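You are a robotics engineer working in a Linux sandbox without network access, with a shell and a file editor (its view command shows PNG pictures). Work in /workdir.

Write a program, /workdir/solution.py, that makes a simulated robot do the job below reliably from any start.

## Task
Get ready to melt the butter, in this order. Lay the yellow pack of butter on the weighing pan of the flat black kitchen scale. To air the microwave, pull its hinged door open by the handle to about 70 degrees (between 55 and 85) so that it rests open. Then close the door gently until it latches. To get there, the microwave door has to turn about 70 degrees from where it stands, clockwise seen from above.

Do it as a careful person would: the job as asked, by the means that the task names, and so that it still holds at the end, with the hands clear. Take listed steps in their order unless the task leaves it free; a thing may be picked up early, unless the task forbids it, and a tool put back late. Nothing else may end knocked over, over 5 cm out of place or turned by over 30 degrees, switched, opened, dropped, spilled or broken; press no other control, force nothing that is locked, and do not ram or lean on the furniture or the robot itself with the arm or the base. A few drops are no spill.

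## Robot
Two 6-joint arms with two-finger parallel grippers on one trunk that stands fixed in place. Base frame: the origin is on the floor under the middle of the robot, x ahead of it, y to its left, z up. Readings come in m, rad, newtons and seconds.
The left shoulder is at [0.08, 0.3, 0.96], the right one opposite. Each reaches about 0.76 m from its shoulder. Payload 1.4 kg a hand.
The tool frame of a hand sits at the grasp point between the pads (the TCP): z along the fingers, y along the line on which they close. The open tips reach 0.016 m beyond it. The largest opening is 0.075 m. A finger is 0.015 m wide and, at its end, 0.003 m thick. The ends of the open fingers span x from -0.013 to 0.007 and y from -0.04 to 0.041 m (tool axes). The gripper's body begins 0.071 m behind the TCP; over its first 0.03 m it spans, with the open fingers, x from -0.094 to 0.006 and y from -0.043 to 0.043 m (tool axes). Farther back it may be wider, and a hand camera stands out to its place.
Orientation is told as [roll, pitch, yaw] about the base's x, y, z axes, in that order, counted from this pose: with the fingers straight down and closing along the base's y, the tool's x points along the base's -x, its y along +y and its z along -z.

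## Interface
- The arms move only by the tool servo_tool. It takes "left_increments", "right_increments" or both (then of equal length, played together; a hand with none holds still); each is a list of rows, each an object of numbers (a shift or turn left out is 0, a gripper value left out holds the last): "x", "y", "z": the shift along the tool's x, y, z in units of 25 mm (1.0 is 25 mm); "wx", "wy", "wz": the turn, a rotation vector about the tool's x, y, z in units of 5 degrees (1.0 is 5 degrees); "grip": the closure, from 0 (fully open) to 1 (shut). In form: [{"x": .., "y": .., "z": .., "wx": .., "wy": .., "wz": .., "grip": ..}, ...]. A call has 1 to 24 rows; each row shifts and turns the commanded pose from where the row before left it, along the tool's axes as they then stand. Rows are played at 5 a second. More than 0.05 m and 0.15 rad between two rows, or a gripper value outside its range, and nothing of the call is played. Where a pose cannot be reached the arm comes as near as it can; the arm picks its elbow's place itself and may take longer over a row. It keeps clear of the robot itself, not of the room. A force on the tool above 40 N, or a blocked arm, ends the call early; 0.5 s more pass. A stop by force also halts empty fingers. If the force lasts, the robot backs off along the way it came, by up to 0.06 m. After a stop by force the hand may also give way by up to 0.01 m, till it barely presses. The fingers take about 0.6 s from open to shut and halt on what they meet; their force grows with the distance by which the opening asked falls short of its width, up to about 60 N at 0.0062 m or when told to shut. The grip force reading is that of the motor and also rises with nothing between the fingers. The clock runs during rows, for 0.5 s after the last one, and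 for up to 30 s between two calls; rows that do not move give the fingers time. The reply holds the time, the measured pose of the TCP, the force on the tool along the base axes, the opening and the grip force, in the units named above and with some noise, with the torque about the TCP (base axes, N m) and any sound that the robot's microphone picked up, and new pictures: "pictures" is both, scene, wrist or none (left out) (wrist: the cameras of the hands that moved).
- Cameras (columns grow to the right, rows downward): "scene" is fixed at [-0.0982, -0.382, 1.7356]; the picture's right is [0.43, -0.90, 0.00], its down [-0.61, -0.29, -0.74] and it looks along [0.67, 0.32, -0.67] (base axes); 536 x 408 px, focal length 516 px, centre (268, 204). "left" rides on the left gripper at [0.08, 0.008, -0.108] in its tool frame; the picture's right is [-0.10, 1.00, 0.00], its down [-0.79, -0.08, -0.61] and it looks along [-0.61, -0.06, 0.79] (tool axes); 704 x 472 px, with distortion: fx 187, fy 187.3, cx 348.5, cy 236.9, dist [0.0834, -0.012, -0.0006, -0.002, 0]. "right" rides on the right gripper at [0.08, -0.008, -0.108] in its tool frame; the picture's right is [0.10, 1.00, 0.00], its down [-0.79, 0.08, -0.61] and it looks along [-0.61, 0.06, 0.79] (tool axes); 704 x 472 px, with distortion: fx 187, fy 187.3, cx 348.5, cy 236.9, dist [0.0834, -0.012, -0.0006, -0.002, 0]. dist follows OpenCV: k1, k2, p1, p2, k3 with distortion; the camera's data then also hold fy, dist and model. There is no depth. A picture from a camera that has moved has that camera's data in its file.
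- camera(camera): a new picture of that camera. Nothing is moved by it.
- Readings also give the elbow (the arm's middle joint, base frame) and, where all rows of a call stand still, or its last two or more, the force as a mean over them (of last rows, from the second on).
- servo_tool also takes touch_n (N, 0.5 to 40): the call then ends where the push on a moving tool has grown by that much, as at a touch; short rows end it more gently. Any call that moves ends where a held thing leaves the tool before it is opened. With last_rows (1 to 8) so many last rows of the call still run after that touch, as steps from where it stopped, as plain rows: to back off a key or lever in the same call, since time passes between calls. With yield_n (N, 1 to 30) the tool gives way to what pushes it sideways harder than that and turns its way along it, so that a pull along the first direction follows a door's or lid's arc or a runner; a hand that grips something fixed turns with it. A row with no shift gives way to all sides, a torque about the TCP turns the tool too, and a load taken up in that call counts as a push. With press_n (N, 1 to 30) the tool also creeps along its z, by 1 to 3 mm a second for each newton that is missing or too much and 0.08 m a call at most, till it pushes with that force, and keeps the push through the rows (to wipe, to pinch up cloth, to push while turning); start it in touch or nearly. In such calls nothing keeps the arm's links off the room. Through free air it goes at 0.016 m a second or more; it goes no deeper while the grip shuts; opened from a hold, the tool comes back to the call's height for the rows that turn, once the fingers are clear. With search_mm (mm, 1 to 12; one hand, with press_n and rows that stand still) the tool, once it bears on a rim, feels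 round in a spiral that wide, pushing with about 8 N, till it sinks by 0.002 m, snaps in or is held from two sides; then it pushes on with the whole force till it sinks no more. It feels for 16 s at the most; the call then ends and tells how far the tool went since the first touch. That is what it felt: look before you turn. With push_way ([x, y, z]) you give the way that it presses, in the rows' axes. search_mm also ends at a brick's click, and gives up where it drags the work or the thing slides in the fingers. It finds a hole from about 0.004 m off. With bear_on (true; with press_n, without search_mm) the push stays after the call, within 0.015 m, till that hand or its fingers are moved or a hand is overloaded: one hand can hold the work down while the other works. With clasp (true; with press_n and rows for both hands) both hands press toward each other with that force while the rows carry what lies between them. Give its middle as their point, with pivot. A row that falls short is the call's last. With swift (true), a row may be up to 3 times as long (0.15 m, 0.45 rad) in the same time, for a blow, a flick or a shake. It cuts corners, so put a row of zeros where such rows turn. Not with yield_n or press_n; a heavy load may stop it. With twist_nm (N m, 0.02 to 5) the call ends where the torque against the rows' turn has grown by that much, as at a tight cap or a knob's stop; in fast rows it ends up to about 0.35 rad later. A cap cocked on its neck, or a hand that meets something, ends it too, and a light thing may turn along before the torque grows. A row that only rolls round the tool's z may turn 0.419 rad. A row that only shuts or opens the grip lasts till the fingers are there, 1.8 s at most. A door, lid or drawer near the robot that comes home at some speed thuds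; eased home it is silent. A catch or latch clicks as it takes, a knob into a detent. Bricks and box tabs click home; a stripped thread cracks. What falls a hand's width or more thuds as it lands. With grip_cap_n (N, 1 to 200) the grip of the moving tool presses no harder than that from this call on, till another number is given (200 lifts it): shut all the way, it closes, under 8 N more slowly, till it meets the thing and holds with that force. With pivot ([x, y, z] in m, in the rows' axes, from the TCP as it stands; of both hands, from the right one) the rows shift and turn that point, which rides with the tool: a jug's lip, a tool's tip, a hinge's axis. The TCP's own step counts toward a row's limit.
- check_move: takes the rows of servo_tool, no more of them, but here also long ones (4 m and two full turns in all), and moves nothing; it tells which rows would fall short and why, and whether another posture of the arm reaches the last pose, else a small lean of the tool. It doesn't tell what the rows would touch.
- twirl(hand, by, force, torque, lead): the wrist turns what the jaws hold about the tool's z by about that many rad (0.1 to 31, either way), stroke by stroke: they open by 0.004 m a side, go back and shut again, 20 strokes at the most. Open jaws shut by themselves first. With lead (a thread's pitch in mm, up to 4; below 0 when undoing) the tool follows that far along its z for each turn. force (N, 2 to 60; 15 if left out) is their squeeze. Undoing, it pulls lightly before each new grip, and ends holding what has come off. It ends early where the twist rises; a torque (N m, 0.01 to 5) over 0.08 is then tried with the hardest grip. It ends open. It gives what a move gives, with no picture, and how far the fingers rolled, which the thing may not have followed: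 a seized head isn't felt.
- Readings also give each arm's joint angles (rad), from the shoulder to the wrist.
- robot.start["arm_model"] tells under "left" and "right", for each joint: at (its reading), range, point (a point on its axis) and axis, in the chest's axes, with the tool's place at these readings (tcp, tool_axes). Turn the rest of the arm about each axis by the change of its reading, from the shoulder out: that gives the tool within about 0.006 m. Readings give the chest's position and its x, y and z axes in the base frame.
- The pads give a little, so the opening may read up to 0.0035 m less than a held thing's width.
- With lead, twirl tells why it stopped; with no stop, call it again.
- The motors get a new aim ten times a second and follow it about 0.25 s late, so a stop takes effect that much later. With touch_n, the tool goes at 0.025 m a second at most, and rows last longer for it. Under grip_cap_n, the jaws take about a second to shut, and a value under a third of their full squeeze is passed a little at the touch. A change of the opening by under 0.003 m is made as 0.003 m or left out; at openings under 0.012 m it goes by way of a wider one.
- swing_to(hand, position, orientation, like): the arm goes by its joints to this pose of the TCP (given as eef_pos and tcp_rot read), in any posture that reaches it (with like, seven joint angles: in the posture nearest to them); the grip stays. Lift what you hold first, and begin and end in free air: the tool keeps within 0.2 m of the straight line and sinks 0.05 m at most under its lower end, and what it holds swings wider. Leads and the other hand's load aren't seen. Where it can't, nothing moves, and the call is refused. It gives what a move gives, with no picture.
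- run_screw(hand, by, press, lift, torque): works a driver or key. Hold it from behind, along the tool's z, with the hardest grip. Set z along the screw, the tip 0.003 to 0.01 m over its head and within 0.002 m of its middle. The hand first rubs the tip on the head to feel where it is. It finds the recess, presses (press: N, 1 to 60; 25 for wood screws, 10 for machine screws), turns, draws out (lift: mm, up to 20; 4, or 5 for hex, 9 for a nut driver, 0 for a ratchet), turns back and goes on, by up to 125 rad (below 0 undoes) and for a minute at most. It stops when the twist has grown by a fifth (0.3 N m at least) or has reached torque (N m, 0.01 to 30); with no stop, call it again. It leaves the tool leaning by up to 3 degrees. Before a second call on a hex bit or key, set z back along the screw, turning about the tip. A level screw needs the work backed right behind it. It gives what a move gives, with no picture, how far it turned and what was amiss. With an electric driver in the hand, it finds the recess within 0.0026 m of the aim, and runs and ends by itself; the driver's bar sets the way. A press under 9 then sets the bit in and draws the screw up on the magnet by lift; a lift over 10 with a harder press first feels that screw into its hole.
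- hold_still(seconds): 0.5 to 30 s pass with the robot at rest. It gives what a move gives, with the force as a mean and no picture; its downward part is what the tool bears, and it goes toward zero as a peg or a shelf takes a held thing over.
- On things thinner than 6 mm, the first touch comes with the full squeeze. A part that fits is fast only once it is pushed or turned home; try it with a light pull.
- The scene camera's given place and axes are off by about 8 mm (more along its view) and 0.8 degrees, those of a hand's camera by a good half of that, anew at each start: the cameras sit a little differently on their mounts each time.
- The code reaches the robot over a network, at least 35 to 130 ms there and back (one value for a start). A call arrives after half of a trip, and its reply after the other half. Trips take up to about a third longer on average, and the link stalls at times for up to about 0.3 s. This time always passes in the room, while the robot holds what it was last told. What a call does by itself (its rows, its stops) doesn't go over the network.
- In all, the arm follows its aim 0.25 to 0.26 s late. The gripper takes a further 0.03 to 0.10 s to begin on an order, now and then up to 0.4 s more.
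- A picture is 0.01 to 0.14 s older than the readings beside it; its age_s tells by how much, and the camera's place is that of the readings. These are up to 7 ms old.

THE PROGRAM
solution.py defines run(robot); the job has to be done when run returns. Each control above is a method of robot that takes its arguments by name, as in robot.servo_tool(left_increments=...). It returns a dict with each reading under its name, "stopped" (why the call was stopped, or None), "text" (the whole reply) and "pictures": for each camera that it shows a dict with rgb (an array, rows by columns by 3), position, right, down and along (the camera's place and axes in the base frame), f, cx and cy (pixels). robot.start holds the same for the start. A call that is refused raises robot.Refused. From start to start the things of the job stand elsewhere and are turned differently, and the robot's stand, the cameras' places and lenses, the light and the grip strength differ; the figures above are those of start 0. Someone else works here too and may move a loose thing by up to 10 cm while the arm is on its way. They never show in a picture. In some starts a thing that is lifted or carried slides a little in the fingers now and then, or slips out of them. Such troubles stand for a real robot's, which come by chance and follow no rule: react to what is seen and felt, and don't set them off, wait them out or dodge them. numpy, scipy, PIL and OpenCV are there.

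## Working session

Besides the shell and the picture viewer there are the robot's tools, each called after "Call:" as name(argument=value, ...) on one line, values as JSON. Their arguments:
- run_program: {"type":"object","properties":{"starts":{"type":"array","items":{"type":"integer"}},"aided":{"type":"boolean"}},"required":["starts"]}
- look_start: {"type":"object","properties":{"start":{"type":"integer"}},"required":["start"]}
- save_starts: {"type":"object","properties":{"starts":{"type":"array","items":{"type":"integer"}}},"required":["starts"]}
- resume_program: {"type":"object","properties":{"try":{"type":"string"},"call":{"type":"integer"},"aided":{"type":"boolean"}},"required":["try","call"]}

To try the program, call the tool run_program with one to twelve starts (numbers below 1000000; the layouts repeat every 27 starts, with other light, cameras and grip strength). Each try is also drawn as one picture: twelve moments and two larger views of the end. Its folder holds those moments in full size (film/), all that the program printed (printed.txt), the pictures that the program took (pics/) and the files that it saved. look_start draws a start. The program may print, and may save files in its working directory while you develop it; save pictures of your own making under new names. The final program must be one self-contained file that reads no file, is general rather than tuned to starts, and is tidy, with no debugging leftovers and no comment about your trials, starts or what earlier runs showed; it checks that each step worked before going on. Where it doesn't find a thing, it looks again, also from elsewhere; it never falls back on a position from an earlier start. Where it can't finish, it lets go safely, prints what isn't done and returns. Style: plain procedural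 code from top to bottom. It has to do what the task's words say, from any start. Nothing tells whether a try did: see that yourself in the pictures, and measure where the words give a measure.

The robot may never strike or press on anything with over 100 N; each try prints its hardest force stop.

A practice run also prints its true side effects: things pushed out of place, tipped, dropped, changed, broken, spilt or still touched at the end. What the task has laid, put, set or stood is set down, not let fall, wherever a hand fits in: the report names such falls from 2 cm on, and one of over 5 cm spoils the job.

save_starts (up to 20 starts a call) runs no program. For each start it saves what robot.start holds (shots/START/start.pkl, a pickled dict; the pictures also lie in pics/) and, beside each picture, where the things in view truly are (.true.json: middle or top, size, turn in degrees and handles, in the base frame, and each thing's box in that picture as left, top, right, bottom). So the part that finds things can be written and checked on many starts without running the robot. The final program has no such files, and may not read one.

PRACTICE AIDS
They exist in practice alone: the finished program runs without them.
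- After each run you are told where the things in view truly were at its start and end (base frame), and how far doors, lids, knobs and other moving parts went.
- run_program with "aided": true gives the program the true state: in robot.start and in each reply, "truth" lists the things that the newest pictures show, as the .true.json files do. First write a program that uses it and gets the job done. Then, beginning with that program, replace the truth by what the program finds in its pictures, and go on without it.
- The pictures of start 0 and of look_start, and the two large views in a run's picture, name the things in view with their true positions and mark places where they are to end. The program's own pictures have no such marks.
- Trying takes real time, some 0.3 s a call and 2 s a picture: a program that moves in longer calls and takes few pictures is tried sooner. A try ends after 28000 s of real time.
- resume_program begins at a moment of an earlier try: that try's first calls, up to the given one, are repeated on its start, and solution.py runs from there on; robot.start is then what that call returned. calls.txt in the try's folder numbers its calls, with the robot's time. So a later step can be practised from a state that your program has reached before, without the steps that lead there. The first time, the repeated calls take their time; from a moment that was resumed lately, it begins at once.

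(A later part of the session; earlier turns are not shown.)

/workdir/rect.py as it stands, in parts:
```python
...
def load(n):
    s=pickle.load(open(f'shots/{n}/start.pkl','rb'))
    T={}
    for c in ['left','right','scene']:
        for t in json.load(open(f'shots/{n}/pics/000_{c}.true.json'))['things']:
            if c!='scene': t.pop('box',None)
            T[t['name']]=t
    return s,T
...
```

```bash
cd /workdir && cat src/a_shapes.py
```

```text
"""Lay the butter on the scale, air the microwave, and shut its door again.

Poses are 4x4 matrices in the base frame, in metres and degrees. The things are found by
fitting their outlines to the pictures. The same fit tells how far each hand truly lies from
its readings, so all moves are planned for the true hand.
"""
import itertools
from types import SimpleNamespace

import cv2
import numpy as np
from numpy.linalg import inv, norm
from scipy.ndimage import map_coordinates
from scipy.spatial.transform import Rotation


# ---------------------------------------------------------------- poses

def frame(origin=(0, 0, 0), axes=np.eye(3)):
    origin, axes = np.asarray(origin, float), np.asarray(axes, float)
    pose = np.zeros(np.broadcast_shapes(origin.shape[:-1], axes.shape[:-2]) + (4, 4))
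    pose[..., :3, :3], pose[..., :3, 3], pose[..., 3, 3] = axes, origin, 1
    return pose


def shift(x=0, y=0, z=0):
    return frame(np.stack(np.broadcast_arrays(x, y, z), -1))


def twist(step):
    """The pose for a shift and a rotation vector (degrees), six numbers in all."""
    step = np.asarray(step, float)
    axes = Rotation.from_rotvec(step[..., 3:].reshape(-1, 3), degrees=True).as_matrix()
    return frame(step[..., :3], axes.reshape(step.shape[:-1] + (3, 3)))


def untwist(pose):
    spin = Rotation.from_matrix(pose[..., :3, :3].reshape(-1, 3, 3)).as_rotvec(degrees=True)
    return np.concatenate([pose[..., :3, 3], spin.reshape(pose.shape[:-2] + (3,))], -1)


def turn(axis, angle):
    return twist(np.multiply.outer(angle, np.eye(6)[3 + "xyz".index(axis)]))


def heading(pose):
    return np.degrees(np.arctan2(pose[..., 1, 0], pose[..., 0, 0]))


def place(pose, points):
    return np.asarray(points) @ np.swapaxes(pose[..., :3, :3], -1, -2) + pose[..., None, :3, 3]


def between(start, goal, count):
    """Evenly spaced poses after start, up to and with goal."""
    shares = np.arange(1, count + 1)[:, None] / count
    return start[..., None, :, :] @ twist(untwist(inv(start) @ goal)[..., None, :] * shares)


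def apart(one, other):
    """The distance and the angle between two poses."""
    step = untwist(inv(one) @ other)
    return norm(step[..., :3], axis=-1), norm(step[..., 3:], axis=-1)


def aim(yaw, tilt):
    """A tool whose fingers are raised by tilt from straight down, toward the heading yaw."""
    return turn("z", yaw) @ turn("y", 180 - np.asarray(tilt))


def grid(*choices):
    return np.array(list(itertools.product(*choices)), float).T


# ---------------------------------------------------------------- shapes

EITHER = (0, 0, 0)


def edge(start, end, inward, count, faces=((0, -1, 0), EITHER)):
    """Samples of an edge: a point, one along the edge, one on its dark side (the point itself
    if either side may be the darker), and the normals of the two faces that meet there.
    The edge shows where just one of them is seen."""
    start, end, inward = (np.array(v, float) for v in (start, end, inward))
    points = np.linspace(start, end, count + 2)[1:-1]
    ahead = points + 0.001 * (end - start) / norm(end - start)
    inside = points + 0.001 * np.sign(inward)
    return np.stack(np.broadcast_arrays(points, ahead, inside, *np.array(faces, float)), 1)


def dark_panel(left, right, low, high, y, across, up, seen_from=(0, -1, 0)):
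    faces = (seen_from, EITHER)
    return np.concatenate([edge((left, y, low), (right, y, low), (0, 0, 1), across, faces),
                           edge((left, y, high), (right, y, high), (0, 0, -1), across, faces),
                           edge((left, y, low), (left, y, high), (1, 0, 0), up, faces),
                           edge((right, y, low), (right, y, high), (-1, 0, 0), up, faces)])


def bar_edges():
    """The handle's round bar, as a prism with eight faces."""
    corners = place(turn("z", np.arange(0, 360, 45)), [(1, 0, 0), (1, -.414, 0), (1, .414, 0)])
    return np.concatenate([edge(BAR + .0056 * out - (0, 0, .09), BAR + .0056 * out + (0, 0, .09), EITHER, 12, faces)
                           for out, *faces in corners])


def box_edges(low, high, axes, spacing, corner):
    """The edges of a box that run along the given axes, short of its rounded corners."""
    middle, half, edges = np.add(low, high) / 2, np.subtract(high, low) / 2, []
    for axis, (a, b) in itertools.product(axes, itertools.product((-1, 1), repeat=2)):
        along, one, other = np.roll(np.eye(3), -axis, 0) * [[1], [a], [b]]
        centre, reach = middle + (one + other) * half, along * (half - corner)
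        edges.append(edge(centre - reach, centre + reach, -one - other,
                          round(2 * half[axis] / spacing), (one, other)))
    return np.concatenate(edges)


def finger_edges(hand):
    """The outline of the open fingers as their own camera sees it."""
    lines = [((-.0065, -.0375, .0108), (-.0164, -.0375, -.0004), -1, 4),
             ((-.0164, -.0375, -.0004), (-.0332, -.0375, -.0293), -1, 9),
             ((-.0087, .0375, .0121), (-.018, .0375, .002), 1, 4),
             ((-.018, .0375, .002), (-.0436, .0375, -.0362), 1, 9)]
    for side in (-1, 1):
        lines += [((.004, side * .0433, .0054), (.004, side * .0452, -.0052), -side, 4),
                  ((.004, side * .047, -.012), (.004, side * .0593, -.041), -side, 10)]
    edges = np.concatenate([edge(a, b, (0, dark, 0), count, ((1, 0, 0), (0, 0, 0)))
                            for a, b, dark, count in lines])
    return edges * (1, 1 if hand == "right" else -1, 1)


COUNTER = 0.91
OPEN, FINGERTIP = 0.075, 0.016  # the widest opening, and how far the tips reach beyond the TCP

# The microwave's frame: origin on the floor under the hinge, x to the right along its front,
# y into it. The door's frame is the same, turned about the hinge.
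DISPLAY = np.array([0.431, 0, 1.1585])
BAR = np.array([0.3465, -0.0385, 1.061])
BAR_WIDTH = 0.012
CASE = ((-.005, .03, .9), (.486, .4, 1.2))
PANEL = ((.375, 0, .9), (.486, .1, 1.2))
DIAL = ((.41, -.024, 1.045), (.453, 0, 1.089))
KEYS = ((.393, -.005, .95), (.47, 0, .968))
SLAB = ((-.005, 0, .92), (.372, .03, 1.2))
HANDLE = ((.341, -.044, .97), (.353, -.032, 1.153))
POSTS = [((.342, -.04, z - .005), (.352, 0, z + .005)) for z in (.991, 1.131)]
WORKTOP = ((-.1, -.198, 0), (2, .5, COUNTER))
OVEN_FRONT = ((-.1, -.26, 0), (2, 0, .85))
WALL = ((-1, -2, 0), (-.073, 1, 2))
SHELF = ((-.1, -2, 1.185), (.187, -.475, 1.5))
CUPBOARD = ((-.1, .08, 1.36), (1, .5, 2))

# The scale and the butter have their origin in the middle of their underside.
SCALE = ((-.085, -.11, 0), (.085, .11, .018))
TARE = ((.044, -.096, .018), (.064, -.076, .021))
PAN = np.array([0, 0.018, 0.018])
BUTTER = ((-.05, -.031, 0), (.05, .031, .04))

PANEL_EDGES = np.concatenate([dark_panel(.3895, .4725, 1.1425, 1.176, 0, 8, 4),
                              dark_panel(.3937, .4244, .9512, .967, -.0014, 5, 3),
                              dark_panel(.4377, .4685, .9512, .967, -.0014, 5, 3),
                              edge((.3772, .001, .93), (.3772, .001, 1.19), (-1, 0, 0), 16)])
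# Seen at a grazing angle, the window mirrors the room and has no dark outline.
WINDOW_EDGES = dark_panel(.0434, .3188, .972, 1.1564, 0, 20, 14, seen_from=(-.3, -1, 0))
DOOR_EDGES = np.concatenate([WINDOW_EDGES, bar_edges()]
                            + [edge((0, .001, z), (.371, .001, z), EITHER, 12) for z in (.9243, 1.1984)])
END_FACE = ((1, 0, 0), EITHER)
OPEN_DOOR_EDGES = np.concatenate(
    [DOOR_EDGES] + [edge((.371, y, .925), (.371, y, 1.198), EITHER, 20, END_FACE) for y in (.0008, .0288)]
    + [edge((.371, 0, z), (.371, .029, z), EITHER, 3, END_FACE) for z in (.9243, 1.1984)])
LCD_FACE = ((0, 0, 1), (0, 0, 0))
SCALE_EDGES = np.concatenate(
    [box_edges((-.084, -.1085, .01), (.084, .1085, .0165), (0, 1), .014, .012)]
    + [edge((-.03, y, .018), (.03, y, .018), (0, out, 0), 6, LCD_FACE)
       for y, out in ((-.0972, -1), (-.073, 1))]
    + [edge((x, -.0972, .018), (x, -.073, .018), (x, 0, 0), 3, LCD_FACE) for x in (-.03, .03)])
BUTTER_EDGES = box_edges((-.0492, -.0302, .0008), (.0492, .0302, .0392), (0, 1, 2), .0045, .002)

# The arm: shoulder, link lengths, and the offset of the TCP from the roll axis.
SHOULDER = {"right": np.array([0.06, -0.3, 0.96]), "left": np.array([0.06, 0.3, 0.96])}
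UPPER_ARM, FOREARM, WRIST, HAND, OFFSET = 0.264, 0.2522, 0.074, 0.1665, 0.044
LINK_RADII = np.array([.05, .06, .065, .065, .063, .058, .054, .05, .047, .045, .04, .04])


def hand_balls(width):
    """Balls (x, y, z, radius) that fill the camera, the gripper's body and the fingers."""
    balls = [(.087, 0, -.117, .022), (.05, 0, -.12, .012), (.015, 0, -.122, .012),
             (-.044, 0, -.12, .034)]
    balls += [(x, y, -.086, .016) for x in (-.006, -.044, -.082) for y in (-.031, 0, .031)]
    for z, back, radius in ((.013, -.004, .003), (0, -.016, .0035), (-.012, -.024, .005),
                            (-.026, -.033, .008), (-.042, -.05, .011), (-.062, -.094, .0125)):
        for x in np.linspace(back + radius, .007 - radius, int((.007 - back) / radius / 2.5) + 1):
            balls += [(x, side * (width / 2 + radius), z, radius) for side in (-1, 1)]
    return np.array(balls)


BUTTER_BALLS = grid(np.linspace(-.042, .042, 6), (-.023, 0, .023), (.008, .032), (.008,)).T
```

```bash
cd /workdir && cat src/b_see.py
```

```text
# ---------------------------------------------------------------- what is known

# Each of these has a pose and six rows in one joint covariance. For the hands and cameras the
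# pose is the step from where they are read to where they truly are; the microwave's pose is
# kept at its display, and the door's is its turn about the hinge.
UNKNOWNS = ("right", "left", "scene", "right camera", "left camera",
            "microwave", "door", "scale", "butter")


def rows_of(name):
    return slice(6 * UNKNOWNS.index(name), 6 * UNKNOWNS.index(name) + 6)


def assume(job, name, pose, spread):
    """Start anew on one unknown, from a pose and the spread of its six numbers."""
    job.pose[name], rows = pose, rows_of(name)
    job.cov[rows], job.cov[:, rows] = 0, 0
    job.cov[rows, rows] = np.diag(np.square(spread))


def doubt(job, name, spread):
    job.cov[rows_of(name), rows_of(name)] += np.diag(np.square(spread))


def new_job(robot):
    size = 6 * len(UNKNOWNS)
    job = SimpleNamespace(robot=robot, reading=robot.start, pose={}, cov=np.zeros((size, size)),
                          found=set(), seen=set(), held=None, heard="", mount_match={"right": 0, "left": 0},
                          rng=np.random.default_rng(0))
    for name in UNKNOWNS:
        assume(job, name, frame(), [0] * 6)
    for hand in ("right", "left"):
        doubt(job, hand, [.005] * 3 + [2.5] * 3)
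    doubt(job, "scene", [.008] * 3 + [.7] * 3)
    return job


def copy_of(job, **poses):
    """A copy to try things on, with some of the poses changed."""
    return SimpleNamespace(**{**vars(job), "pose": {**job.pose, **poses}, "cov": job.cov.copy()})


def read_tool(job, hand):
    spin = Rotation.from_euler("xyz", job.reading[hand + "_tcp_rot"]).as_matrix()
    return frame(job.reading[hand + "_eef_pos"], spin) @ aim(0, 0)


def tool(job, hand):
    return read_tool(job, hand) @ job.pose[hand]


def pose_of(job, name, poses=None):
    """Where a thing or a hand is, by the present estimate or by the given one."""
    poses = poses or job.pose
    if name in ("right", "left"):
        return read_tool(job, name) @ poses[name]
    if name == "microwave":
        return poses[name] @ shift(-DISPLAY[0])
    if name == "door":
        return pose_of(job, "microwave", poses) @ poses[name]
    return poses[name]


def door_angle(job):
    return -heading(job.pose["door"])


def solids(job, without=()):
    """The boxes (pose, low corner, high corner) that the things fill."""
    parts = {"microwave": [CASE, PANEL, DIAL, KEYS], "door": [SLAB] + POSTS, "handle": [HANDLE],
             "room": [WORKTOP, OVEN_FRONT, WALL, SHELF, CUPBOARD],
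             "scale": [SCALE, TARE], "butter": [BUTTER]}
    owner = {"handle": "door", "room": "microwave"}
    return [(pose_of(job, owner.get(part, part)), *box) for part, boxes in parts.items()
            if owner.get(part, part) in job.found and part not in without for box in boxes]


# ---------------------------------------------------------------- pictures

def photograph(job, camera):
    """Take a picture and prepare it: darkness, yellowness, and the pixels that are of use."""
    if camera == "scene":
        reply = job.robot.camera(camera=camera)
    else:
        reply = job.reading = job.robot.servo_tool(**{camera + "_increments": [{}]}, pictures="wrist")
    view = SimpleNamespace(name=camera, **reply["pictures"][camera])
    view.given = frame(view.position, Rotation.from_matrix(
        np.column_stack([view.right, view.down, view.along])).as_matrix())
    view.rgb = view.rgb.astype(np.float32)
    view.rgb *= 130 / np.median(view.rgb, (0, 1))
    grey = view.rgb.mean(2)
    view.dark = -grey / (cv2.GaussianBlur(grey, (0, 0), 12) + 15)
    view.yellow = (view.rgb[..., :2].mean(2) - view.rgb[..., 2]) / 40
    view.clear = np.zeros(grey.shape, np.uint8)
    view.clear[3:-3, 3:-3] = 1
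    if camera != "scene":
        view.mount = inv(read_tool(job, camera)) @ view.given
        mask_own_hand(job, view)
    return view


def camera_pose(job, view, poses=None):
    poses = poses or job.pose
    if view.name == "scene":
        return view.given @ poses["scene"]
    return pose_of(job, view.name, poses) @ view.mount @ poses[view.name + " camera"]


def project(view, points):
    """Pixels of points that are given in the camera's axes."""
    depth = np.maximum(points[..., 2], 0.001)
    x, y = points[..., 0] / depth, points[..., 1] / depth
    k1, k2, p1, p2, k3 = map(float, getattr(view, "dist", [0] * 5))
    r2 = np.minimum(x * x + y * y, 5)
    gain = 1 + r2 * (k1 + r2 * (k2 + r2 * k3))
    u = view.f * (x * gain + 2 * p1 * x * y + p2 * (r2 + 2 * x * x)) + view.cx
    v = getattr(view, "fy", view.f) * (y * gain + p1 * (r2 + 2 * y * y) + 2 * p2 * x * y) + view.cy
    return np.stack([u, v], -1) - 0.5


def pick(image, pixels):
    pixels = pixels.astype(np.float32)
    return cv2.remap(image, pixels[..., 0], pixels[..., 1], cv2.INTER_LINEAR)


def mask_own_hand(job, view):
    half = job.reading[view.name + "_width"] / 2
    hulls = [grid((-.094, .008), (-.05, .05), (-.1, -.066)).T,
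             grid((-.074, -.014), (-.034, .034), (-.18, -.1)).T]
    for side in (-1, 1):
        hulls.append(np.array([(x, side * (half + y), z) for x, y, z in (
            (.007, 0, .016), (.007, .005, .016), (-.006, 0, .016), (-.04, 0, -.036),
            (-.094, 0, -.071), (.006, .026, -.048), (.006, .026, -.071), (.006, 0, -.071))]))
    to_camera = inv(view.mount @ job.pose[view.name + " camera"])
    for hull in hulls:
        outline = cv2.convexHull(project(view, place(to_camera, hull)).round().astype(np.int32))
        cv2.fillConvexPoly(view.clear, outline, 0)
        cv2.polylines(view.clear, [outline], True, 0, 9)


def in_sight(job, view, points, boxes):
    """Which points (base frame) show in the picture and lie behind none of the boxes."""
    camera = camera_pose(job, view)
    local = place(inv(camera), points)
    seen = (local[:, 2] > 0.4 * norm(local, axis=1)) & (pick(view.clear, project(view, local)[None])[0] > 0)
    for pose, low, high in boxes:
        eye = place(inv(pose), camera[None, :3, 3])
        ray = place(inv(pose), points) - eye + 1e-9
        hits = np.stack([(low - eye) / ray, (high - eye) / ray])
        enter, leave = hits.min(0).max(1), hits.max(0).min(1)
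        seen &= (enter > leave) | (leave < 0) | (enter > 1 - 0.006 / norm(ray, axis=1))
    return seen


# ---------------------------------------------------------------- fitting outlines

def outline_in(job, view, parts, steps):
    """For each step of the unknowns: the pixels of the edge samples, their normals, the sign of
    their dark side along these (0 for either), and how much they count: nothing unless they
    belong to the outline, and little on an edge that is seen end-on."""
    names = {view.name, view.name + " camera", "microwave", *parts} & set(UNKNOWNS)
    poses = {name: job.pose[name] @ twist(steps[:, rows_of(name)]) for name in names}
    to_camera = inv(camera_pose(job, view, poses))
    pixels, shown = [], []
    for name, edges in parts.items():
        pose = to_camera @ pose_of(job, name, poses)
        local = place(pose, edges[:, :3].reshape(-1, 3)).reshape(len(steps), -1, 3, 3)
        eye = inv(pose)[:, None, :3, 3] - edges[:, 0]
        facing = np.einsum("knj,nfj->knf", eye, edges[:, 3:]) > 0
        across = norm(np.cross(eye, edges[:, 1] - edges[:, 0]), axis=-1) / (0.001 * norm(eye, axis=-1))
        pixels.append(project(view, local))
        shown.append((facing[..., 0] != facing[..., 1]) * (local[..., 0, 2] > 0.02)
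                     * np.clip((across - 0.2) / 0.3, 0.05, 1))
    pixels = np.concatenate(pixels, 1)
    normals = (pixels[:, :, 1] - pixels[:, :, 0])[..., ::-1] * (1, -1)
    normals /= norm(normals, axis=-1, keepdims=True) + 1e-12
    sides = np.sign(((pixels[:, :, 2] - pixels[:, :, 0]) * normals).sum(-1).round(6))
    return pixels[:, :, 0], normals, sides, np.concatenate(shown, 1)


def toward(sides, rise):
    return np.where(sides == 0, abs(rise), sides * rise)


def rough_fits(job, view, parts, image, clear, basis, count):
    """The few draws from the present doubt whose outlines lie best on the picture's edges."""
    sparse = {name: edges[::2] for name, edges in parts.items()}
    draws = 1.3 * job.rng.normal(size=(count, basis.shape[1]))
    for blur, spread in ((5, .3), (3.5, .15), (2.5, .08), (1.5, 0)):
        soft = cv2.GaussianBlur(image, (0, 0), blur)
        slope = np.stack(np.gradient(soft)[::-1], -1) * blur
        slope *= (clear / (norm(slope, axis=-1) + 0.1))[..., None]
        scores = []
        for some in np.array_split(draws, len(draws) // 500 + 1):
            pixels, normals, sides, shown = outline_in(job, view, sparse, some @ basis.T)
            match = (toward(sides, (pick(slope, pixels) * normals).sum(-1)) * shown).sum(1)
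            scores.append(match / (shown.sum(1) + 1) - 0.002 * (some ** 2).sum(1))
        best = draws[np.argsort(-np.concatenate(scores))[:count // 50]]
        brood = np.repeat(best, 20, 0)
        draws = np.concatenate([best, brood + spread * job.rng.normal(size=brood.shape)])
    return best[:3]


def nearest_edges(image, pixels, normals, sides, span):
    """How far along its normal each sample is from the picture's edge, and the edge's contrast."""
    steps = np.arange(-span - 1, span + 1.25, 0.5)
    sideways = normals[:, None, None, ::-1] * (1, -1) * np.array([-1, 0, 1])[:, None]
    spots = pixels[:, None, None] + steps[:, None, None] * normals[:, None, None] + sideways
    profile = map_coordinates(image, [spots[..., 1], spots[..., 0]], order=1, mode="nearest").mean(2)
    rise, steps = toward(sides[:, None], profile[:, 4:] - profile[:, :-4]), steps[2:-2]
    peaks = (rise[:, 1:-1] >= rise[:, :-2]) & (rise[:, 1:-1] >= rise[:, 2:])
    top = 1 + np.argmax(rise[:, 1:-1] * peaks * np.exp(-0.5 * (steps[1:-1] / span) ** 2), 1)
    before, at, after = (rise[np.arange(len(rise)), top + k] for k in (-1, 0, 1))
    fine = 0.25 * (before - after) / np.minimum(before - 2 * at + after, -1e-6)
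    return steps[top] + np.clip(fine, -0.25, 0.25), at * peaks[np.arange(len(rise)), top - 1]


def fine_fit(job, view, parts, image, basis, draw, usable):
    """Draw an outline onto the edges near it. Gives the fit, its weight, and the counts of samples used and met."""
    size = basis.shape[1]
    for span in (8, 5, 4, 3, 2, 2):
        nudged = np.vstack([draw, draw + 0.001 * np.eye(size)])
        pixels, normals, sides, shown = outline_in(job, view, parts, nudged @ basis.T)
        slopes = ((pixels[1:] - pixels[0]) * normals[0]).sum(-1).T / 0.001
        offsets, contrast = nearest_edges(image, pixels[0], normals[0], sides[0], span)
        used, change = shown[0] * usable, np.zeros(size)
        for _ in range(5):
            weights = (used > 0) * (contrast > 0.08) / (1 + (4 * (offsets - slopes @ change) / span) ** 2) / 2
            weight = slopes.T @ (slopes * weights[:, None]) + np.eye(size)
            change = np.linalg.solve(weight, slopes.T @ (weights * offsets) - draw)
        draw = draw + change
    return draw, weight, used.sum(), used[(contrast > 0.08) & (abs(offsets - slopes @ change) < 1.4)].sum()


def fit(job, view, parts, count=1000):
    """Fit the outlines of the parts to the picture. If they match, learn from it and tell how well."""
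    image = view.yellow if "butter" in parts else view.dark
    own_fingers = view.name in parts
    values, vectors = np.linalg.eigh(job.cov)
    basis = (vectors * np.sqrt(abs(values)))[:, values > 1e-10]
    clear = np.ones_like(view.clear) if own_fingers else view.clear
    best = None
    for draw in [np.zeros(basis.shape[1]), *rough_fits(job, view, parts, image, clear, basis, count)]:
        trial = copy_of(job, **{name: job.pose[name] @ twist(basis[rows_of(name)] @ draw) for name in UNKNOWNS})
        points = np.concatenate([place(pose_of(trial, name), edges[:, 0]) for name, edges in parts.items()])
        usable = own_fingers | in_sight(trial, view, points, solids(trial, {"room", *parts} - {"microwave", "door"}))
        draw, weight, used, met = fine_fit(job, view, parts, image, basis, draw, usable)
        merit = met - 0.3 * used - 0.5 * draw @ draw
        if best is None or merit > best[0]:
            best = merit, draw, weight, used, met
    _, draw, weight, used, met = best
    job.last_fit = used, met, draw @ draw
    if met < 0.55 * used + 7 or draw @ draw > 40:
        return 0
    job.pose = {name: job.pose[name] @ twist(basis[rows_of(name)] @ draw) for name in UNKNOWNS}
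    job.cov = basis @ inv(weight) @ basis.T
    return met / used


def fit_mount(job, view):
    """The open fingers show how a hand's camera sits on its mount. The best fit so far is kept."""
    name, trial = view.name + " camera", copy_of(job)
    trial.cov[:] = 0
    assume(trial, name, frame(), [.004] * 3 + [.3] * 3)
    match = fit(trial, view, {view.name: finger_edges(view.name)}, 2000)
    if match > job.mount_match[view.name]:
        job.pose[name], job.mount_match[view.name] = trial.pose[name], match


# ---------------------------------------------------------------- finding the things

OUTLINES = {"scale": SCALE_EDGES, "butter": BUTTER_EDGES}


def ray_to_display(job, view):
    """The camera's place and its line of sight to the microwave's cyan digits, or None."""
    red, green, blue = np.moveaxis(view.rgb, 2, 0)
    cyan = np.clip(np.minimum(green, blue) - red - abs(green - blue) - 12, 0, None) * view.clear
    cyan = cv2.GaussianBlur(cyan * (cv2.erode(red, np.ones((7, 7))) < 60), (0, 0), 6)
    if cyan.max() < 0.5:
        return None
    row, column = np.unravel_index(cyan.argmax(), cyan.shape)
    lens = np.array([[view.f, 0, view.cx], [0, view.f, view.cy], [0, 0, 1]])
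    flat = cv2.undistortPoints(np.array([[[column, row]]], float), lens, getattr(view, "dist", None))
    camera = camera_pose(job, view)
    ray = camera[:3, :3] @ np.append(flat, 1)
    return camera[:3, 3], ray / norm(ray)


def spot_microwave(job, view):
    """Search the microwave's front along the line of sight to its display."""
    sight = ray_to_display(job, view)
    if sight is None:
        return False
    eye, ray = sight
    bearing = np.degrees(np.arctan2(ray[1], ray[0]))
    for distance, slant in itertools.product((0.4, 0.55, 0.28), (-45, -10, 25)):
        x, y = eye[:2] + distance * ray[:2] / norm(ray[:2])
        along = np.array([-np.sin(np.radians(-slant)), np.cos(np.radians(slant))])
        assume(job, "microwave", shift(x, y) @ turn("z", bearing + slant - 90), [.012, .012, .002, 0, 0, 12])
        corner = rows_of("microwave").start
        job.cov[corner:corner + 2, corner:corner + 2] += 0.06 ** 2 * np.outer(along, along)
        job.found |= {"microwave", "door"}
        if fit(job, view, {"microwave": PANEL_EDGES, "door": WINDOW_EDGES}, 6000):
            return True
    job.found.clear()
    return False


def fit_front(job, view):
    door = OPEN_DOOR_EDGES if door_angle(job) > 12 else DOOR_EDGES
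    return fit(job, view, {"microwave": PANEL_EDGES, "door": door}, 2000)


def spot_door(job, view):
    """Fit the microwave's front with the door at one angle after the other, the nearest first."""
    row, last = rows_of("door").stop - 1, door_angle(job)
    best, best_match = None, 0.72
    for angle in sorted(np.arange(last % 4 - 4, 100, 4), key=lambda angle: abs(angle - last)):
        trial = copy_of(job)
        assume(trial, "door", turn("z", -angle), [0] * 5 + [1.5])
        match = fit_front(trial, view)
        if match > best_match and trial.cov[row, row] < 0.7:
            best, best_match = trial, match
        if best and best_match > 0.86 - 0.005 * abs(angle - last):
            job.pose, job.cov = best.pose, best.cov
            return True
    return False


def likely_places(job, view, name):
    """The places on the counter that look most like the yellow butter or the black scale."""
    x, y = np.meshgrid(np.arange(0, 0.95, 0.006), np.arange(-0.22, 0.3, 0.006))
    points = place(pose_of(job, "microwave") @ shift(z=COUNTER + 0.02), np.stack([x, y, 0 * x], -1))
    camera = camera_pose(job, view)
    seen = in_sight(job, view, points.reshape(-1, 3), solids(job, ("room", "scale", "butter"))).reshape(x.shape)
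    colours = pick(view.rgb, project(view, place(inv(camera), points)))
    if name == "butter":
        alike, radius = colours[..., :2].min(2) > 1.7 * colours[..., 2] + 12, 4
    else:
        seen &= camera[2, 3] - points[..., 2] > 0.2 * norm(camera[:3, 3] - points, axis=2)
        brightness = colours.max(2)
        alike, radius = brightness < 0.45 * np.percentile(brightness[seen], 75) if seen.any() else seen, 9
    score = cv2.GaussianBlur((alike & seen).astype(np.float32), (0, 0), radius, borderType=cv2.BORDER_CONSTANT)
    places = []
    while score.max() > 0.2 and len(places) < 3:
        row, column = np.unravel_index(score.argmax(), score.shape)
        places.append(points[row, column, :2])
        cv2.circle(score, (int(column), int(row)), 2 * radius, 0, -1)
    return places


def rests_on_scale(job, point):
    x, y, _ = place(inv(job.pose["scale"]), [point])[0]
    return "scale" in job.found and abs(x) < SCALE[1][0] and abs(y) < SCALE[1][1]


def spot(job, view, name):
    """Find the scale or the butter: near where it last was, or else anywhere clear of the microwave."""
    parts = {name: OUTLINES[name]}
    if name in job.found:
        doubt(job, name, [.004, .004, .001, 0, 0, 3])
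        if fit(job, view, parts):
            return True
    for x, y in likely_places(job, view, name):
        z = COUNTER + (PAN[2] if name == "butter" and rests_on_scale(job, (x, y, COUNTER)) else 0)
        for spread in ([.015, .015, .002, 0, 0, 45], [.015, .015, .008, 6, 6, 45]):
            trial = copy_of(job)
            assume(trial, name, shift(x, y, z) @ turn("z", heading(job.pose["microwave"])), spread)
            if fit(trial, view, parts, 4000) and gap_to(solids(trial, ("room", "scale", "butter")),
                                                        place(trial.pose[name], parts[name][:, 0]), 0) > -0.015:
                job.pose, job.cov = trial.pose, trial.cov
                job.found.add(name)
                return True
    return False


def spot_in_hand(job, view):
    """Find how the butter lies between the fingers. It may have slid, or turned between the pads."""
    assume(job, "butter", tool(job, "right") @ job.held, [.006, .003, .003, 2, 4, 4])
    seen = fit(job, view, {"butter": BUTTER_EDGES}, 2000)
    job.held = inv(tool(job, "right")) @ job.pose["butter"]
    return seen


def look(job, camera, *names):
    """Take a picture, and tell whether it shows all the named things."""
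    view = photograph(job, camera)
    if camera != "scene" and job.reading[camera + "_width"] > OPEN - 0.002:
        fit_mount(job, view)
    if "door" in names:
        seen = {"door": spot_door(job, view)}
    else:
        seen = {"microwave": fit_front(job, view) if job.found else spot_microwave(job, view)}
    for name in names:
        if name == "butter" and job.held is not None:
            seen[name] = spot_in_hand(job, view)
        elif name in OUTLINES:
            seen[name] = spot(job, view, name)
    job.seen = {name for name in seen if seen[name]}
    return job.seen >= set(names)
```

```bash
cd /workdir && cat kinsim.py; cat t32.py; cat sh_dbg.sh; cat t26.py; ls runs
```

```text
"""kinematic dry run of the whole program: true state in place of pictures"""
import numpy as np,pickle,sys,time,warnings;warnings.simplefilter("ignore")
import solution as S
from plan import truth
from scipy.spatial.transform import Rotation
inv=np.linalg.inv
class Sim:
    class Refused(Exception): pass
    def __init__(s,n,seed,move):
        s.rng=np.random.default_rng(seed);st=pickle.load(open(f'shots/{n}/start.pkl','rb'));st['text']='';st['stopped']=None
        s.start=st;s.M,s.B,s.K=truth(n);s.th=0;s.held=None;s.bar=None
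        j=S.new_job(s);s.T={h:S.read_tool(j,h) for h in('left','right')};s.w={h:.075 for h in s.T}
        s.err={h:S.twist(s.rng.normal(size=6)*([.004]*3+[2.2]*3)) for h in s.T}
        s.worst={};s.phase='';s.maxth=0;s.calls=0
        if move:
            for _ in range(1000):
                a=s.rng.uniform(0,6.3);B=S.shift(*(s.rng.uniform(.03,.1)*np.array([np.cos(a),np.sin(a)])))@s.B@S.turn('z',s.rng.uniform(-15,15))
                c=S.place(inv(s.M)@B,S.grid((-.05,0,.05),(-.031,0,.031),(0,)).T);k=S.place(inv(s.K)@B,S.grid((-.05,0,.05),(-.031,0,.031),(0,)).T)
                if c[:,1].min()>-.21 and not((c[:,0]<.495)&(c[:,1]>-.012)).any() and not((abs(k[:,0])<.09)&(abs(k[:,1])<.115)).any() and c[:,0].max()<.72: s.B=B;break
    def world(s):
        j=S.new_job(s);j.pose.update(microwave=s.M@S.shift(S.DISPLAY[0]),butter=s.B,scale=s.K,door=S.turn('z',-s.th),**s.err);j.found={'microwave','door','scale','butter'};return j
    def hold_still(s,**k): return s.reply()
    def reply(s,text=''):
        r={'text':text,'stopped':None,'time':0}
        for h,T in s.T.items(): r.update({h+'_eef_pos':T[:3,3].tolist(),h+'_tcp_rot':Rotation.from_matrix((T@inv(S.aim(0,0)))[:3,:3]).as_euler('xyz').tolist(),h+'_width':s.w[h],h+'_force':0,h+'_grip_force':0})
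        return r
    def servo_tool(s,**k):
        h='left' if 'left_increments' in k else 'right';text='';s.calls+=1
        for i,row in enumerate(k[h+'_increments']):
            if 'press_n' in k and i==0: s.T[h]=S.shift(z=-.012)@s.T[h]
            T0=s.T[h]
            s.T[h]=s.T[h]@S.twist(np.array([row.get(a,0) for a in('x','y','z','wx','wy','wz')])*([.025]*3+[5]*3));T=s.T[h]@s.err[h]
            if 'press_n' in k: s.B=S.shift(*(s.T[h]-T0)[:2,3])@s.B
            if 'grip' in row:
                s.w[h]=.075*(1-row['grip']);s.held=s.bar=None
                if row['grip']==1 and 'drag_butter' not in [f.f_code.co_name for f in frames()]:
                    if np.linalg.norm((inv(s.B)@T)[:3,3])<.07: s.w[h]=.0617;s.held=inv(T)@s.B
                    else: s.w[h]=.012;s.bar=inv(T)@s.M@S.turn('z',-s.th)@S.shift(*S.BAR[:2],T[2,3])
            if s.held is not None: s.B=T@s.held
            if s.bar is not None:
                x,y=(inv(s.M)@T@s.bar)[:2,3];th=max(0,np.degrees(np.arctan2(S.BAR[1],S.BAR[0])-np.arctan2(y,x)))
                if s.th>.3>=th: text='click'
                s.th=th;s.maxth=max(s.maxth,th)
            j=s.world();fn=[f.f_code.co_name for f in frames() if f.f_code.co_name in('travel','find_microwave','take_butter','set_butter_down','swing_door','drag_butter')][0]
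            wo=['butter'] if s.held is not None or fn in('take_butter','set_butter_down','drag_butter') else ['handle'] if fn=='swing_door' else []
            g,r=S.room_for(j,h,T[None],S.hand_balls(s.w[h]),S.solids(j,wo));key=fn[:6]+h[0]
            if s.held is not None and fn=='travel':
                key='carry';j.held=s.held;j.reading=s.reply();g,r=S.room_for(j,h,T[None],S.laden(j,h),S.solids(j,wo))
            o=s.worst.get(key,(1,1));s.worst[key]=(min(o[0],g[0]),min(o[1],r[0]))
        return s.reply(text)
def frames():
    f=sys._getframe()
    while f: yield f;f=f.f_back
def look(job,cam,*names):
    s=job.robot;s=getattr(s,'_r',s);w=s.world()
    for k in ('microwave','door',*names)+((cam,) if cam!='scene' and names else ()): job.pose[k]=w.pose[k];job.found.add(k)
    if job.held is not None and 'butter' in names: job.held=inv(S.tool(job,'right'))@s.B
    job.cov*=0;job.seen=set(names);return True
S.look=look;S.photograph=lambda *a:None;S.fit_mount=lambda *a:None
if __name__=='__main__':
    seed,move=int(sys.argv[1]),int(sys.argv[2])
    if move: S.air_microwave=S.shut_microwave=lambda j:None
    for n in map(int,sys.argv[3:]):
        s=Sim(n,seed*100+n,move);t=time.time();print(n,end=' ');S.print=lambda m:print(m[:4] if m[0]=='D' else m,end=' ')
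        S._run0(s);print('th %.0f calls %d'%(s.maxth,s.calls),' '.join('%s %.0f/%.0f'%(k,v[0]*1000,v[1]*1000) for k,v in s.worst.items()),'%.0fs'%(time.time()-t),flush=True)
import pickle,sys,numpy as np,solution as S,types
from numpy.linalg import inv
log=pickle.load(open(f'runs/{sys.argv[1]}/log.pkl','rb'));a,b=map(int,sys.argv[2:4])
rd=lambda r,h:S.read_tool(types.SimpleNamespace(reading=r),h)
C={h:rd(log[0][2],h) for h in('left','right')}
for i,(k,kw,r) in enumerate(log):
    if k!='servo_tool': continue
    h='left' if 'left_increments' in kw else 'right'
    for row in kw[h+'_increments']: C[h]=C[h]@S.twist(np.array([row.get(x,0) for x in('x','y','z','wx','wy','wz')])*([.025]*3+[5]*3))
    T=rd(r,h)
    if a<=i<=b and 'pictures' not in kw: print(i,h[0],len(kw[h+'_increments']),((C[h]-T)[:3,3]*1000).round(),(C[h][:3,:3]@S.untwist(inv(T)@C[h])[3:]).round(1),r[h+'_force'],r[h+'_moment'],r[h+'_width'])
# compact view of a run's log
grep -v "fit \(right\|left\) \(ok\|NO\) [^ ]* chi [^ ]* [^ ]* \(right\|left\) err" runs/$1/dbg.txt | grep -v "NO.*microwave" | grep -v "settle off" | sed 's/array//g;s/  */ /g;s/ mount .*//' | sed -n "$2p" | cut -c1-${3:-150}
"""relook with truth: error of the bar relative to the hand's camera, and the door angle"""
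import relook,solution as S,numpy as np,pickle,sys
from numpy.linalg import inv
BA={(r,i):p for r,i,p in pickle.load(open('tmp/ba_poses.pkl','rb'))}
for run in sys.argv[1:]:
    log=pickle.load(open(run+'/log.pkl','rb'));out=[]
    def cb(job,v,i,ok):
        T=[t for t in log[i][2].get('truth',[]) if t['name']=='microwave door']
        s='%d%s %s %d/%d chi%.0f %.1f'%(i,v.name[0],'' if ok else 'NO',job.last_fit[1],job.last_fit[0],job.last_fit[2],S.door_angle(job))
        if T: s+='(%.1f)'%T[0]['now']
        if (run,i) in BA and v.name!='scene':
            j=S.copy_of(job,**BA[run,i]);f=lambda j:S.place(inv(S.tool(j,v.name))@S.pose_of(j,'door'),[S.BAR])[0]
            s+=' bar'+str((1000*(f(job)-f(j))).round().astype(int))
        if S.door_angle(job)>45 and v.name=='left':
            r=[]
            for d in (-5.3,6.1,19):
                j=S.copy_of(job);j.cov=job.cov.copy();S.assume(j,'door',job.pose['door']@S.turn('z',d),[0]*5+[12]);S.doubt(j,'left',[.0035]*3+[.6,1,.6])
                o=S.spot_door(j,v);r.append('%.1f'%S.door_angle(j) if o else 'no')
            s+=' '+'|'.join(r)
        out.append(s)
    relook.go(run,cb,quiet=True);print(run,'; '.join(o for o in out if '|' in o or 'NO' in o and int(o.split()[0][:-1])>45))
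003_start0
004_start1
004_start11
005_start1
005_start11
005_start8
006_start1
006_start11
006_start8
007_start8
008_start8
009_start1
009_start11
009_start8
010_start0
010_start14
010_start18
010_start22
011_start14
011_start18
011_start2
011_start24
011_start3
011_start8
012_start3
```

```bash
cd /workdir && sh sh_dbg.sh 011_start14 '1,$' 170 | grep -n "bar grip" | cut -c1-100; python3 t32.py 011_start14 40 120 | cut -c1-140
```

```text
51: bar grip right ([16.0, 0.0, 1.065, 0.0], 27, ([0., 0., 0., 0.]), 0.0, 0.0, 0.06666666666666674)
74: bar grip left ([10.0, 8.0, 1.045, 0.0], 70, ([0. , 0.0073, 0.0197, 0. , 0. , 0. , 0. , 0. , 0.07
97: bar grip left ([10.0, 0.0, 1.025, 0.0], 27, ([0.0488, 0.0005, 0.0034, 0. ]), 0.0, 0.0, 0.6488009
120: bar grip right ([16.0, 0.0, 1.065, 0.0], 0, ([0., 0., 0., 0.]), 0.0, 0.0, 0.06666666666666674)
40 r 3 [ 4.  0. -3.] [-0.1  0.3  0.6] [-5.2, -1.5, -0.3] [-0.01, -0.04, -0.02] 0.034
41 r 5 [ 4.  0. -4.] [-0.2  0.7  0.5] [-14.1, -3.9, -2.8] [0.06, -0.11, -0.1] 0.034
42 r 3 [ 3.  1. -4.] [-0.   0.4  0.6] [-1.7, 0.0, 1.0] [0.06, 0.01, 0.02] 0.0118
43 r 20 [-1. 12. -6.] [0.1 0.3 1.5] [-5.3, -6.1, 0.1] [0.0, 0.13, -0.24] 0.0116
44 r 13 [-1. 15. -8.] [0.2 0.4 1.9] [-3.5, -5.3, 0.2] [-0.06, 0.25, -0.36] 0.0116
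45 r 3 [ 1.  4. -3.] [ 0.1 -0.   0.7] [-5.0, -4.1, -0.7] [-0.02, -0.01, -0.05] 0.0336
46 r 10 [-3. -1.  9.] [ 1.1 -1.1  0. ] [6.9, 7.0, -0.1] [-0.05, 0.07, 0.03] 0.0336
47 r 3 [-3. -1.  9.] [ 1.3 -1.3 -0.1] [-1.7, -2.1, -0.2] [0.0, -0.04, -0.01] 0.075
49 r 18 [-1. -1.  5.] [-0.2 -0.1  0.5] [1.2, 3.2, -3.8] [0.04, -0.12, -0.09] 0.075
50 r 2 [ 0. -1.  4.] [-0.5  0.1  0.3] [-0.3, -1.3, -3.3] [0.03, -0.09, 0.03] 0.075
51 l 18 [ 2. -4.  1.] [ 0.  -0.3 -0.3] [-4.3, 2.9, 1.8] [0.03, 0.12, 0.1] 0.075
53 l 3 [ 2. -3. -1.] [ 0.2 -0.1 -0.3] [-3.9, 1.4, 1.8] [-0.01, -0.02, 0.05] 0.0344
54 l 5 [ 2. -2. -4.] [0.5 0.2 0.1] [-4.9, 3.4, 0.0] [-0.06, -0.06, -0.05] 0.0344
55 l 1 [ 1. -0. -5.] [0.5 0.6 0.2] [-0.7, 1.0, 0.8] [-0.01, -0.03, -0.08] 0.0344
57 l 3 [ 1. -0. -5.] [0.5 0.6 0.3] [-1.5, 1.4, 1.0] [0.0, -0.07, -0.02] 0.0344
58 l 5 [ 2. -2. -5.] [0.4 0.7 0.3] [-6.6, 4.2, 0.3] [-0.07, -0.08, -0.02] 0.0344
59 l 3 [ 2. -1. -4.] [0.3 0.2 0.3] [-3.3, 2.6, 0.5] [-0.1, -0.06, -0.12] 0.0118
60 l 24 [ 7. 13.  2.] [-1.2  0.6  3. ] [-3.1, -1.3, -0.4] [0.02, -0.34, -0.19] 0.0118
61 l 8 [6. 6. 4.] [-1.8  0.6  2.1] [-10.1, -0.4, -1.4] [0.19, -0.48, -0.1] 0.0119
62 l 13 [5. 4. 8.] [-3.1  1.   1.6] [-8.2, 1.1, -2.2] [0.33, -0.71, -0.17] 0.0118
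63 l 3 [2. 2. 2.] [-0.5  0.1  0.8] [-3.3, 0.5, -0.6] [0.01, -0.07, -0.09] 0.0337
64 l 10 [-3.  2.  6.] [ 0.  -0.8 -0.1] [5.5, -0.5, -1.3] [0.04, 0.14, 0.05] 0.0337
65 l 3 [-2.  2.  5.] [ 0.1 -0.6 -0.1] [4.4, -0.2, -0.7] [0.02, 0.02, 0.03] 0.075
69 l 3 [1. 2. 9.] [ 0.5 -1.1  0.1] [-2.8, -0.6, -3.2] [-0.02, -0.09, 0.08] 0.075
71 l 3 [1. 1. 7.] [ 0.2 -1.1 -0. ] [-0.1, -0.5, -1.4] [0.0, -0.01, 0.04] 0.0338
72 l 6 [ 3. -0. -5.] [0.3 0.6 0.1] [0.6, 1.8, -0.8] [-0.02, -0.04, -0.1] 0.0338
73 l 2 [ 3. -1. -5.] [0.1 0.3 0.1] [-5.9, -0.4, -2.0] [-0.01, -0.06, 0.02] 0.0338
75 l 3 [ 3. -1. -5.] [ 0.1  0.3 -0. ] [-4.3, 0.4, 0.0] [-0.02, -0.03, -0.06] 0.0338
76 l 5 [ 3. -2. -6.] [-0.2  0.6  0.3] [-8.3, 0.1, 0.2] [0.03, -0.06, -0.06] 0.0338
77 l 3 [ 3. -2. -4.] [-0.   0.4 -0. ] [-4.4, 0.3, -0.7] [0.0, -0.11, 0.01] 0.0118
78 l 24 [ 3. -4. -4.] [ 1.  -0.2 -0.3] [-10.3, 4.8, 1.2] [-0.23, -0.04, 0.06] 0.0114
79 l 9 [ 3. -2. -6.] [ 1.5 -0.4  0.1] [-9.0, 5.4, 0.1] [-0.25, -0.06, 0.02] 0.0113
80 l 9 [ 4.  1. -9.] [ 3.1 -0.9  0.4] [-7.0, 3.6, -0.3] [-0.74, -0.04, 0.09] 0.0112
81 l 3 [ 2. -1. -9.] [0.7 0.8 0.2] [-4.4, 4.2, 0.0] [-0.07, -0.05, -0.07] 0.0342
82 l 9 [-1.  1.  6.] [-0.4 -0.9 -0.1] [5.4, -4.0, -0.6] [0.03, 0.07, 0.05] 0.0342
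83 l 3 [-1.  1.  6.] [-0.3 -0.9 -0.2] [2.6, -2.0, -2.3] [0.0, 0.02, 0.0] 0.075
85 l 16 [-3.  3. -4.] [0.5 0.8 0.4] [-0.9, -0.3, 1.7] [-0.04, 0.03, -0.04] 0.075
86 l 1 [-2.  2. -3.] [0.5 0.9 0.4] [-2.0, 1.0, 0.1] [-0.05, -0.03, -0.04] 0.075
87 r 18 [ 0.  3. -1.] [-0.1 -0.   0. ] [-7.1, -7.9, -0.3] [-0.05, 0.04, 0.08] 0.075
89 r 3 [-0.  3. -3.] [-0.3  0.1  0.3] [-1.5, -2.8, 0.4] [-0.02, 0.03, 0.03] 0.0349
90 r 6 [ 2.  0. -4.] [-0.3  0.3  0.5] [0.9, 1.8, 0.7] [-0.06, 0.03, -0.06] 0.0349
91 r 1 [ 2. -1. -5.] [-0.3  0.5  0.2] [0.3, 0.5, 0.9] [-0.03, 0.01, -0.03] 0.0349
93 r 3 [ 2. -1. -5.] [-0.2  0.4  0.3] [0.6, 1.0, 2.3] [-0.06, 0.02, -0.07] 0.0349
94 r 5 [ 3.  1. -4.] [-0.3  0.4  0.3] [-8.2, -6.3, -0.9] [-0.02, -0.04, -0.04] 0.0349
95 r 3 [ 1.  0. -4.] [-0.2  0.5  0. ] [-1.1, -1.4, 1.7] [-0.09, 0.03, -0.07] 0.0118
96 r 20 [ 2. -5. -1.] [-0.2  0.4 -0.4] [-4.3, -0.1, -1.4] [0.09, -0.07, 0.08] 0.0115
97 r 13 [ 2. -9.  3.] [-0.4  0.1 -1.9] [-8.5, -2.5, -2.1] [0.16, -0.13, 0.15] 0.0115
98 r 3 [ 3. -5. -3.] [-0.4  0.4 -0.5] [-6.1, -1.9, -1.4] [0.05, -0.05, 0.05] 0.0346
99 r 10 [-2. -0.  9.] [ 0.3 -0.8  0. ] [6.1, 1.8, 0.6] [-0.05, 0.1, 0.07] 0.0346
100 r 3 [-3.  1.  9.] [ 0.3 -0.9 -0. ] [0.3, 0.3, 0.0] [0.01, 0.02, 0.01] 0.0745
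102 r 15 [ 0. -1.  7.] [ 0.1 -0.3  0.5] [-0.3, 1.8, -3.2] [-0.03, -0.04, -0.05] 0.0745
```

```bash
cd /workdir && grep -h -i "out of reach" runs/*/dbg.txt | cut -c1-420 | head -5; python3 - <<'E'
import pickle
log=pickle.load(open('runs/011_start14/log.pkl','rb'))
print(log[5][2]['text']); print(log[5][2].keys())
E
```

```text
time: 11.0
left_eef_pos: [0.3989, 0.303, 0.8852]
left_tcp_rot: [0.007, -0.01, 0.0]
left_force: [0.7, 0.2, 0.7]
left_mean force: [0.08, 0.02, -0.11]
left_moment: [0.03, 0.0, 0.0]
left_width: 0.075
left_grip_force: 0.0
left_joint angles: [-0.005, 0.464, 0.0, 1.628, 1.038, 1.578, -0.005]
left_elbow: [0.1978, 0.3009, 1.196]
right_eef_pos: [0.3741, -0.3265, 1.0829]
right_tcp_rot: [-0.002, -0.503, 0.018]
right_force: [-2.6, 0.6, -2.8]
right_mean force: [-2.54, 0.76, -2.8]
right_moment: [0.01, -0.04, -0.04]
right_width: 0.075
right_grip_force: 0.1
right_joint angles: [-0.098, -0.065, 0.0, 1.504, 1.201, 1.517, -0.103]
right_elbow: [0.0631, -0.2999, 1.2229]
right joints allow a turn about the tool's z of: [2.269, -1.92]
chest position: [-0.0001, -0.0002, 0.96]
chest axes: [[1.0, 0.0, 0.0], [0.0, 1.0, 0.0], [0.0, 0.0, 1.0]]
dict_keys(['stopped', 'text', 'time', 'left_eef_pos', 'left_tcp_rot', 'left_force', 'left_mean force', 'left_moment', 'left_width', 'left_grip_force', 'left_joint angles', 'left_elbow', 'right_eef_pos', 'right_tcp_rot', 'right_force', 'right_mean force', 'right_moment', 'right_width', 'right_grip_force', 'right_joint angles', 'right_elbow', "right joints allow a turn about the tool's z of", 'chest position', 'chest axes', 'truth', 'pictures'])
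```

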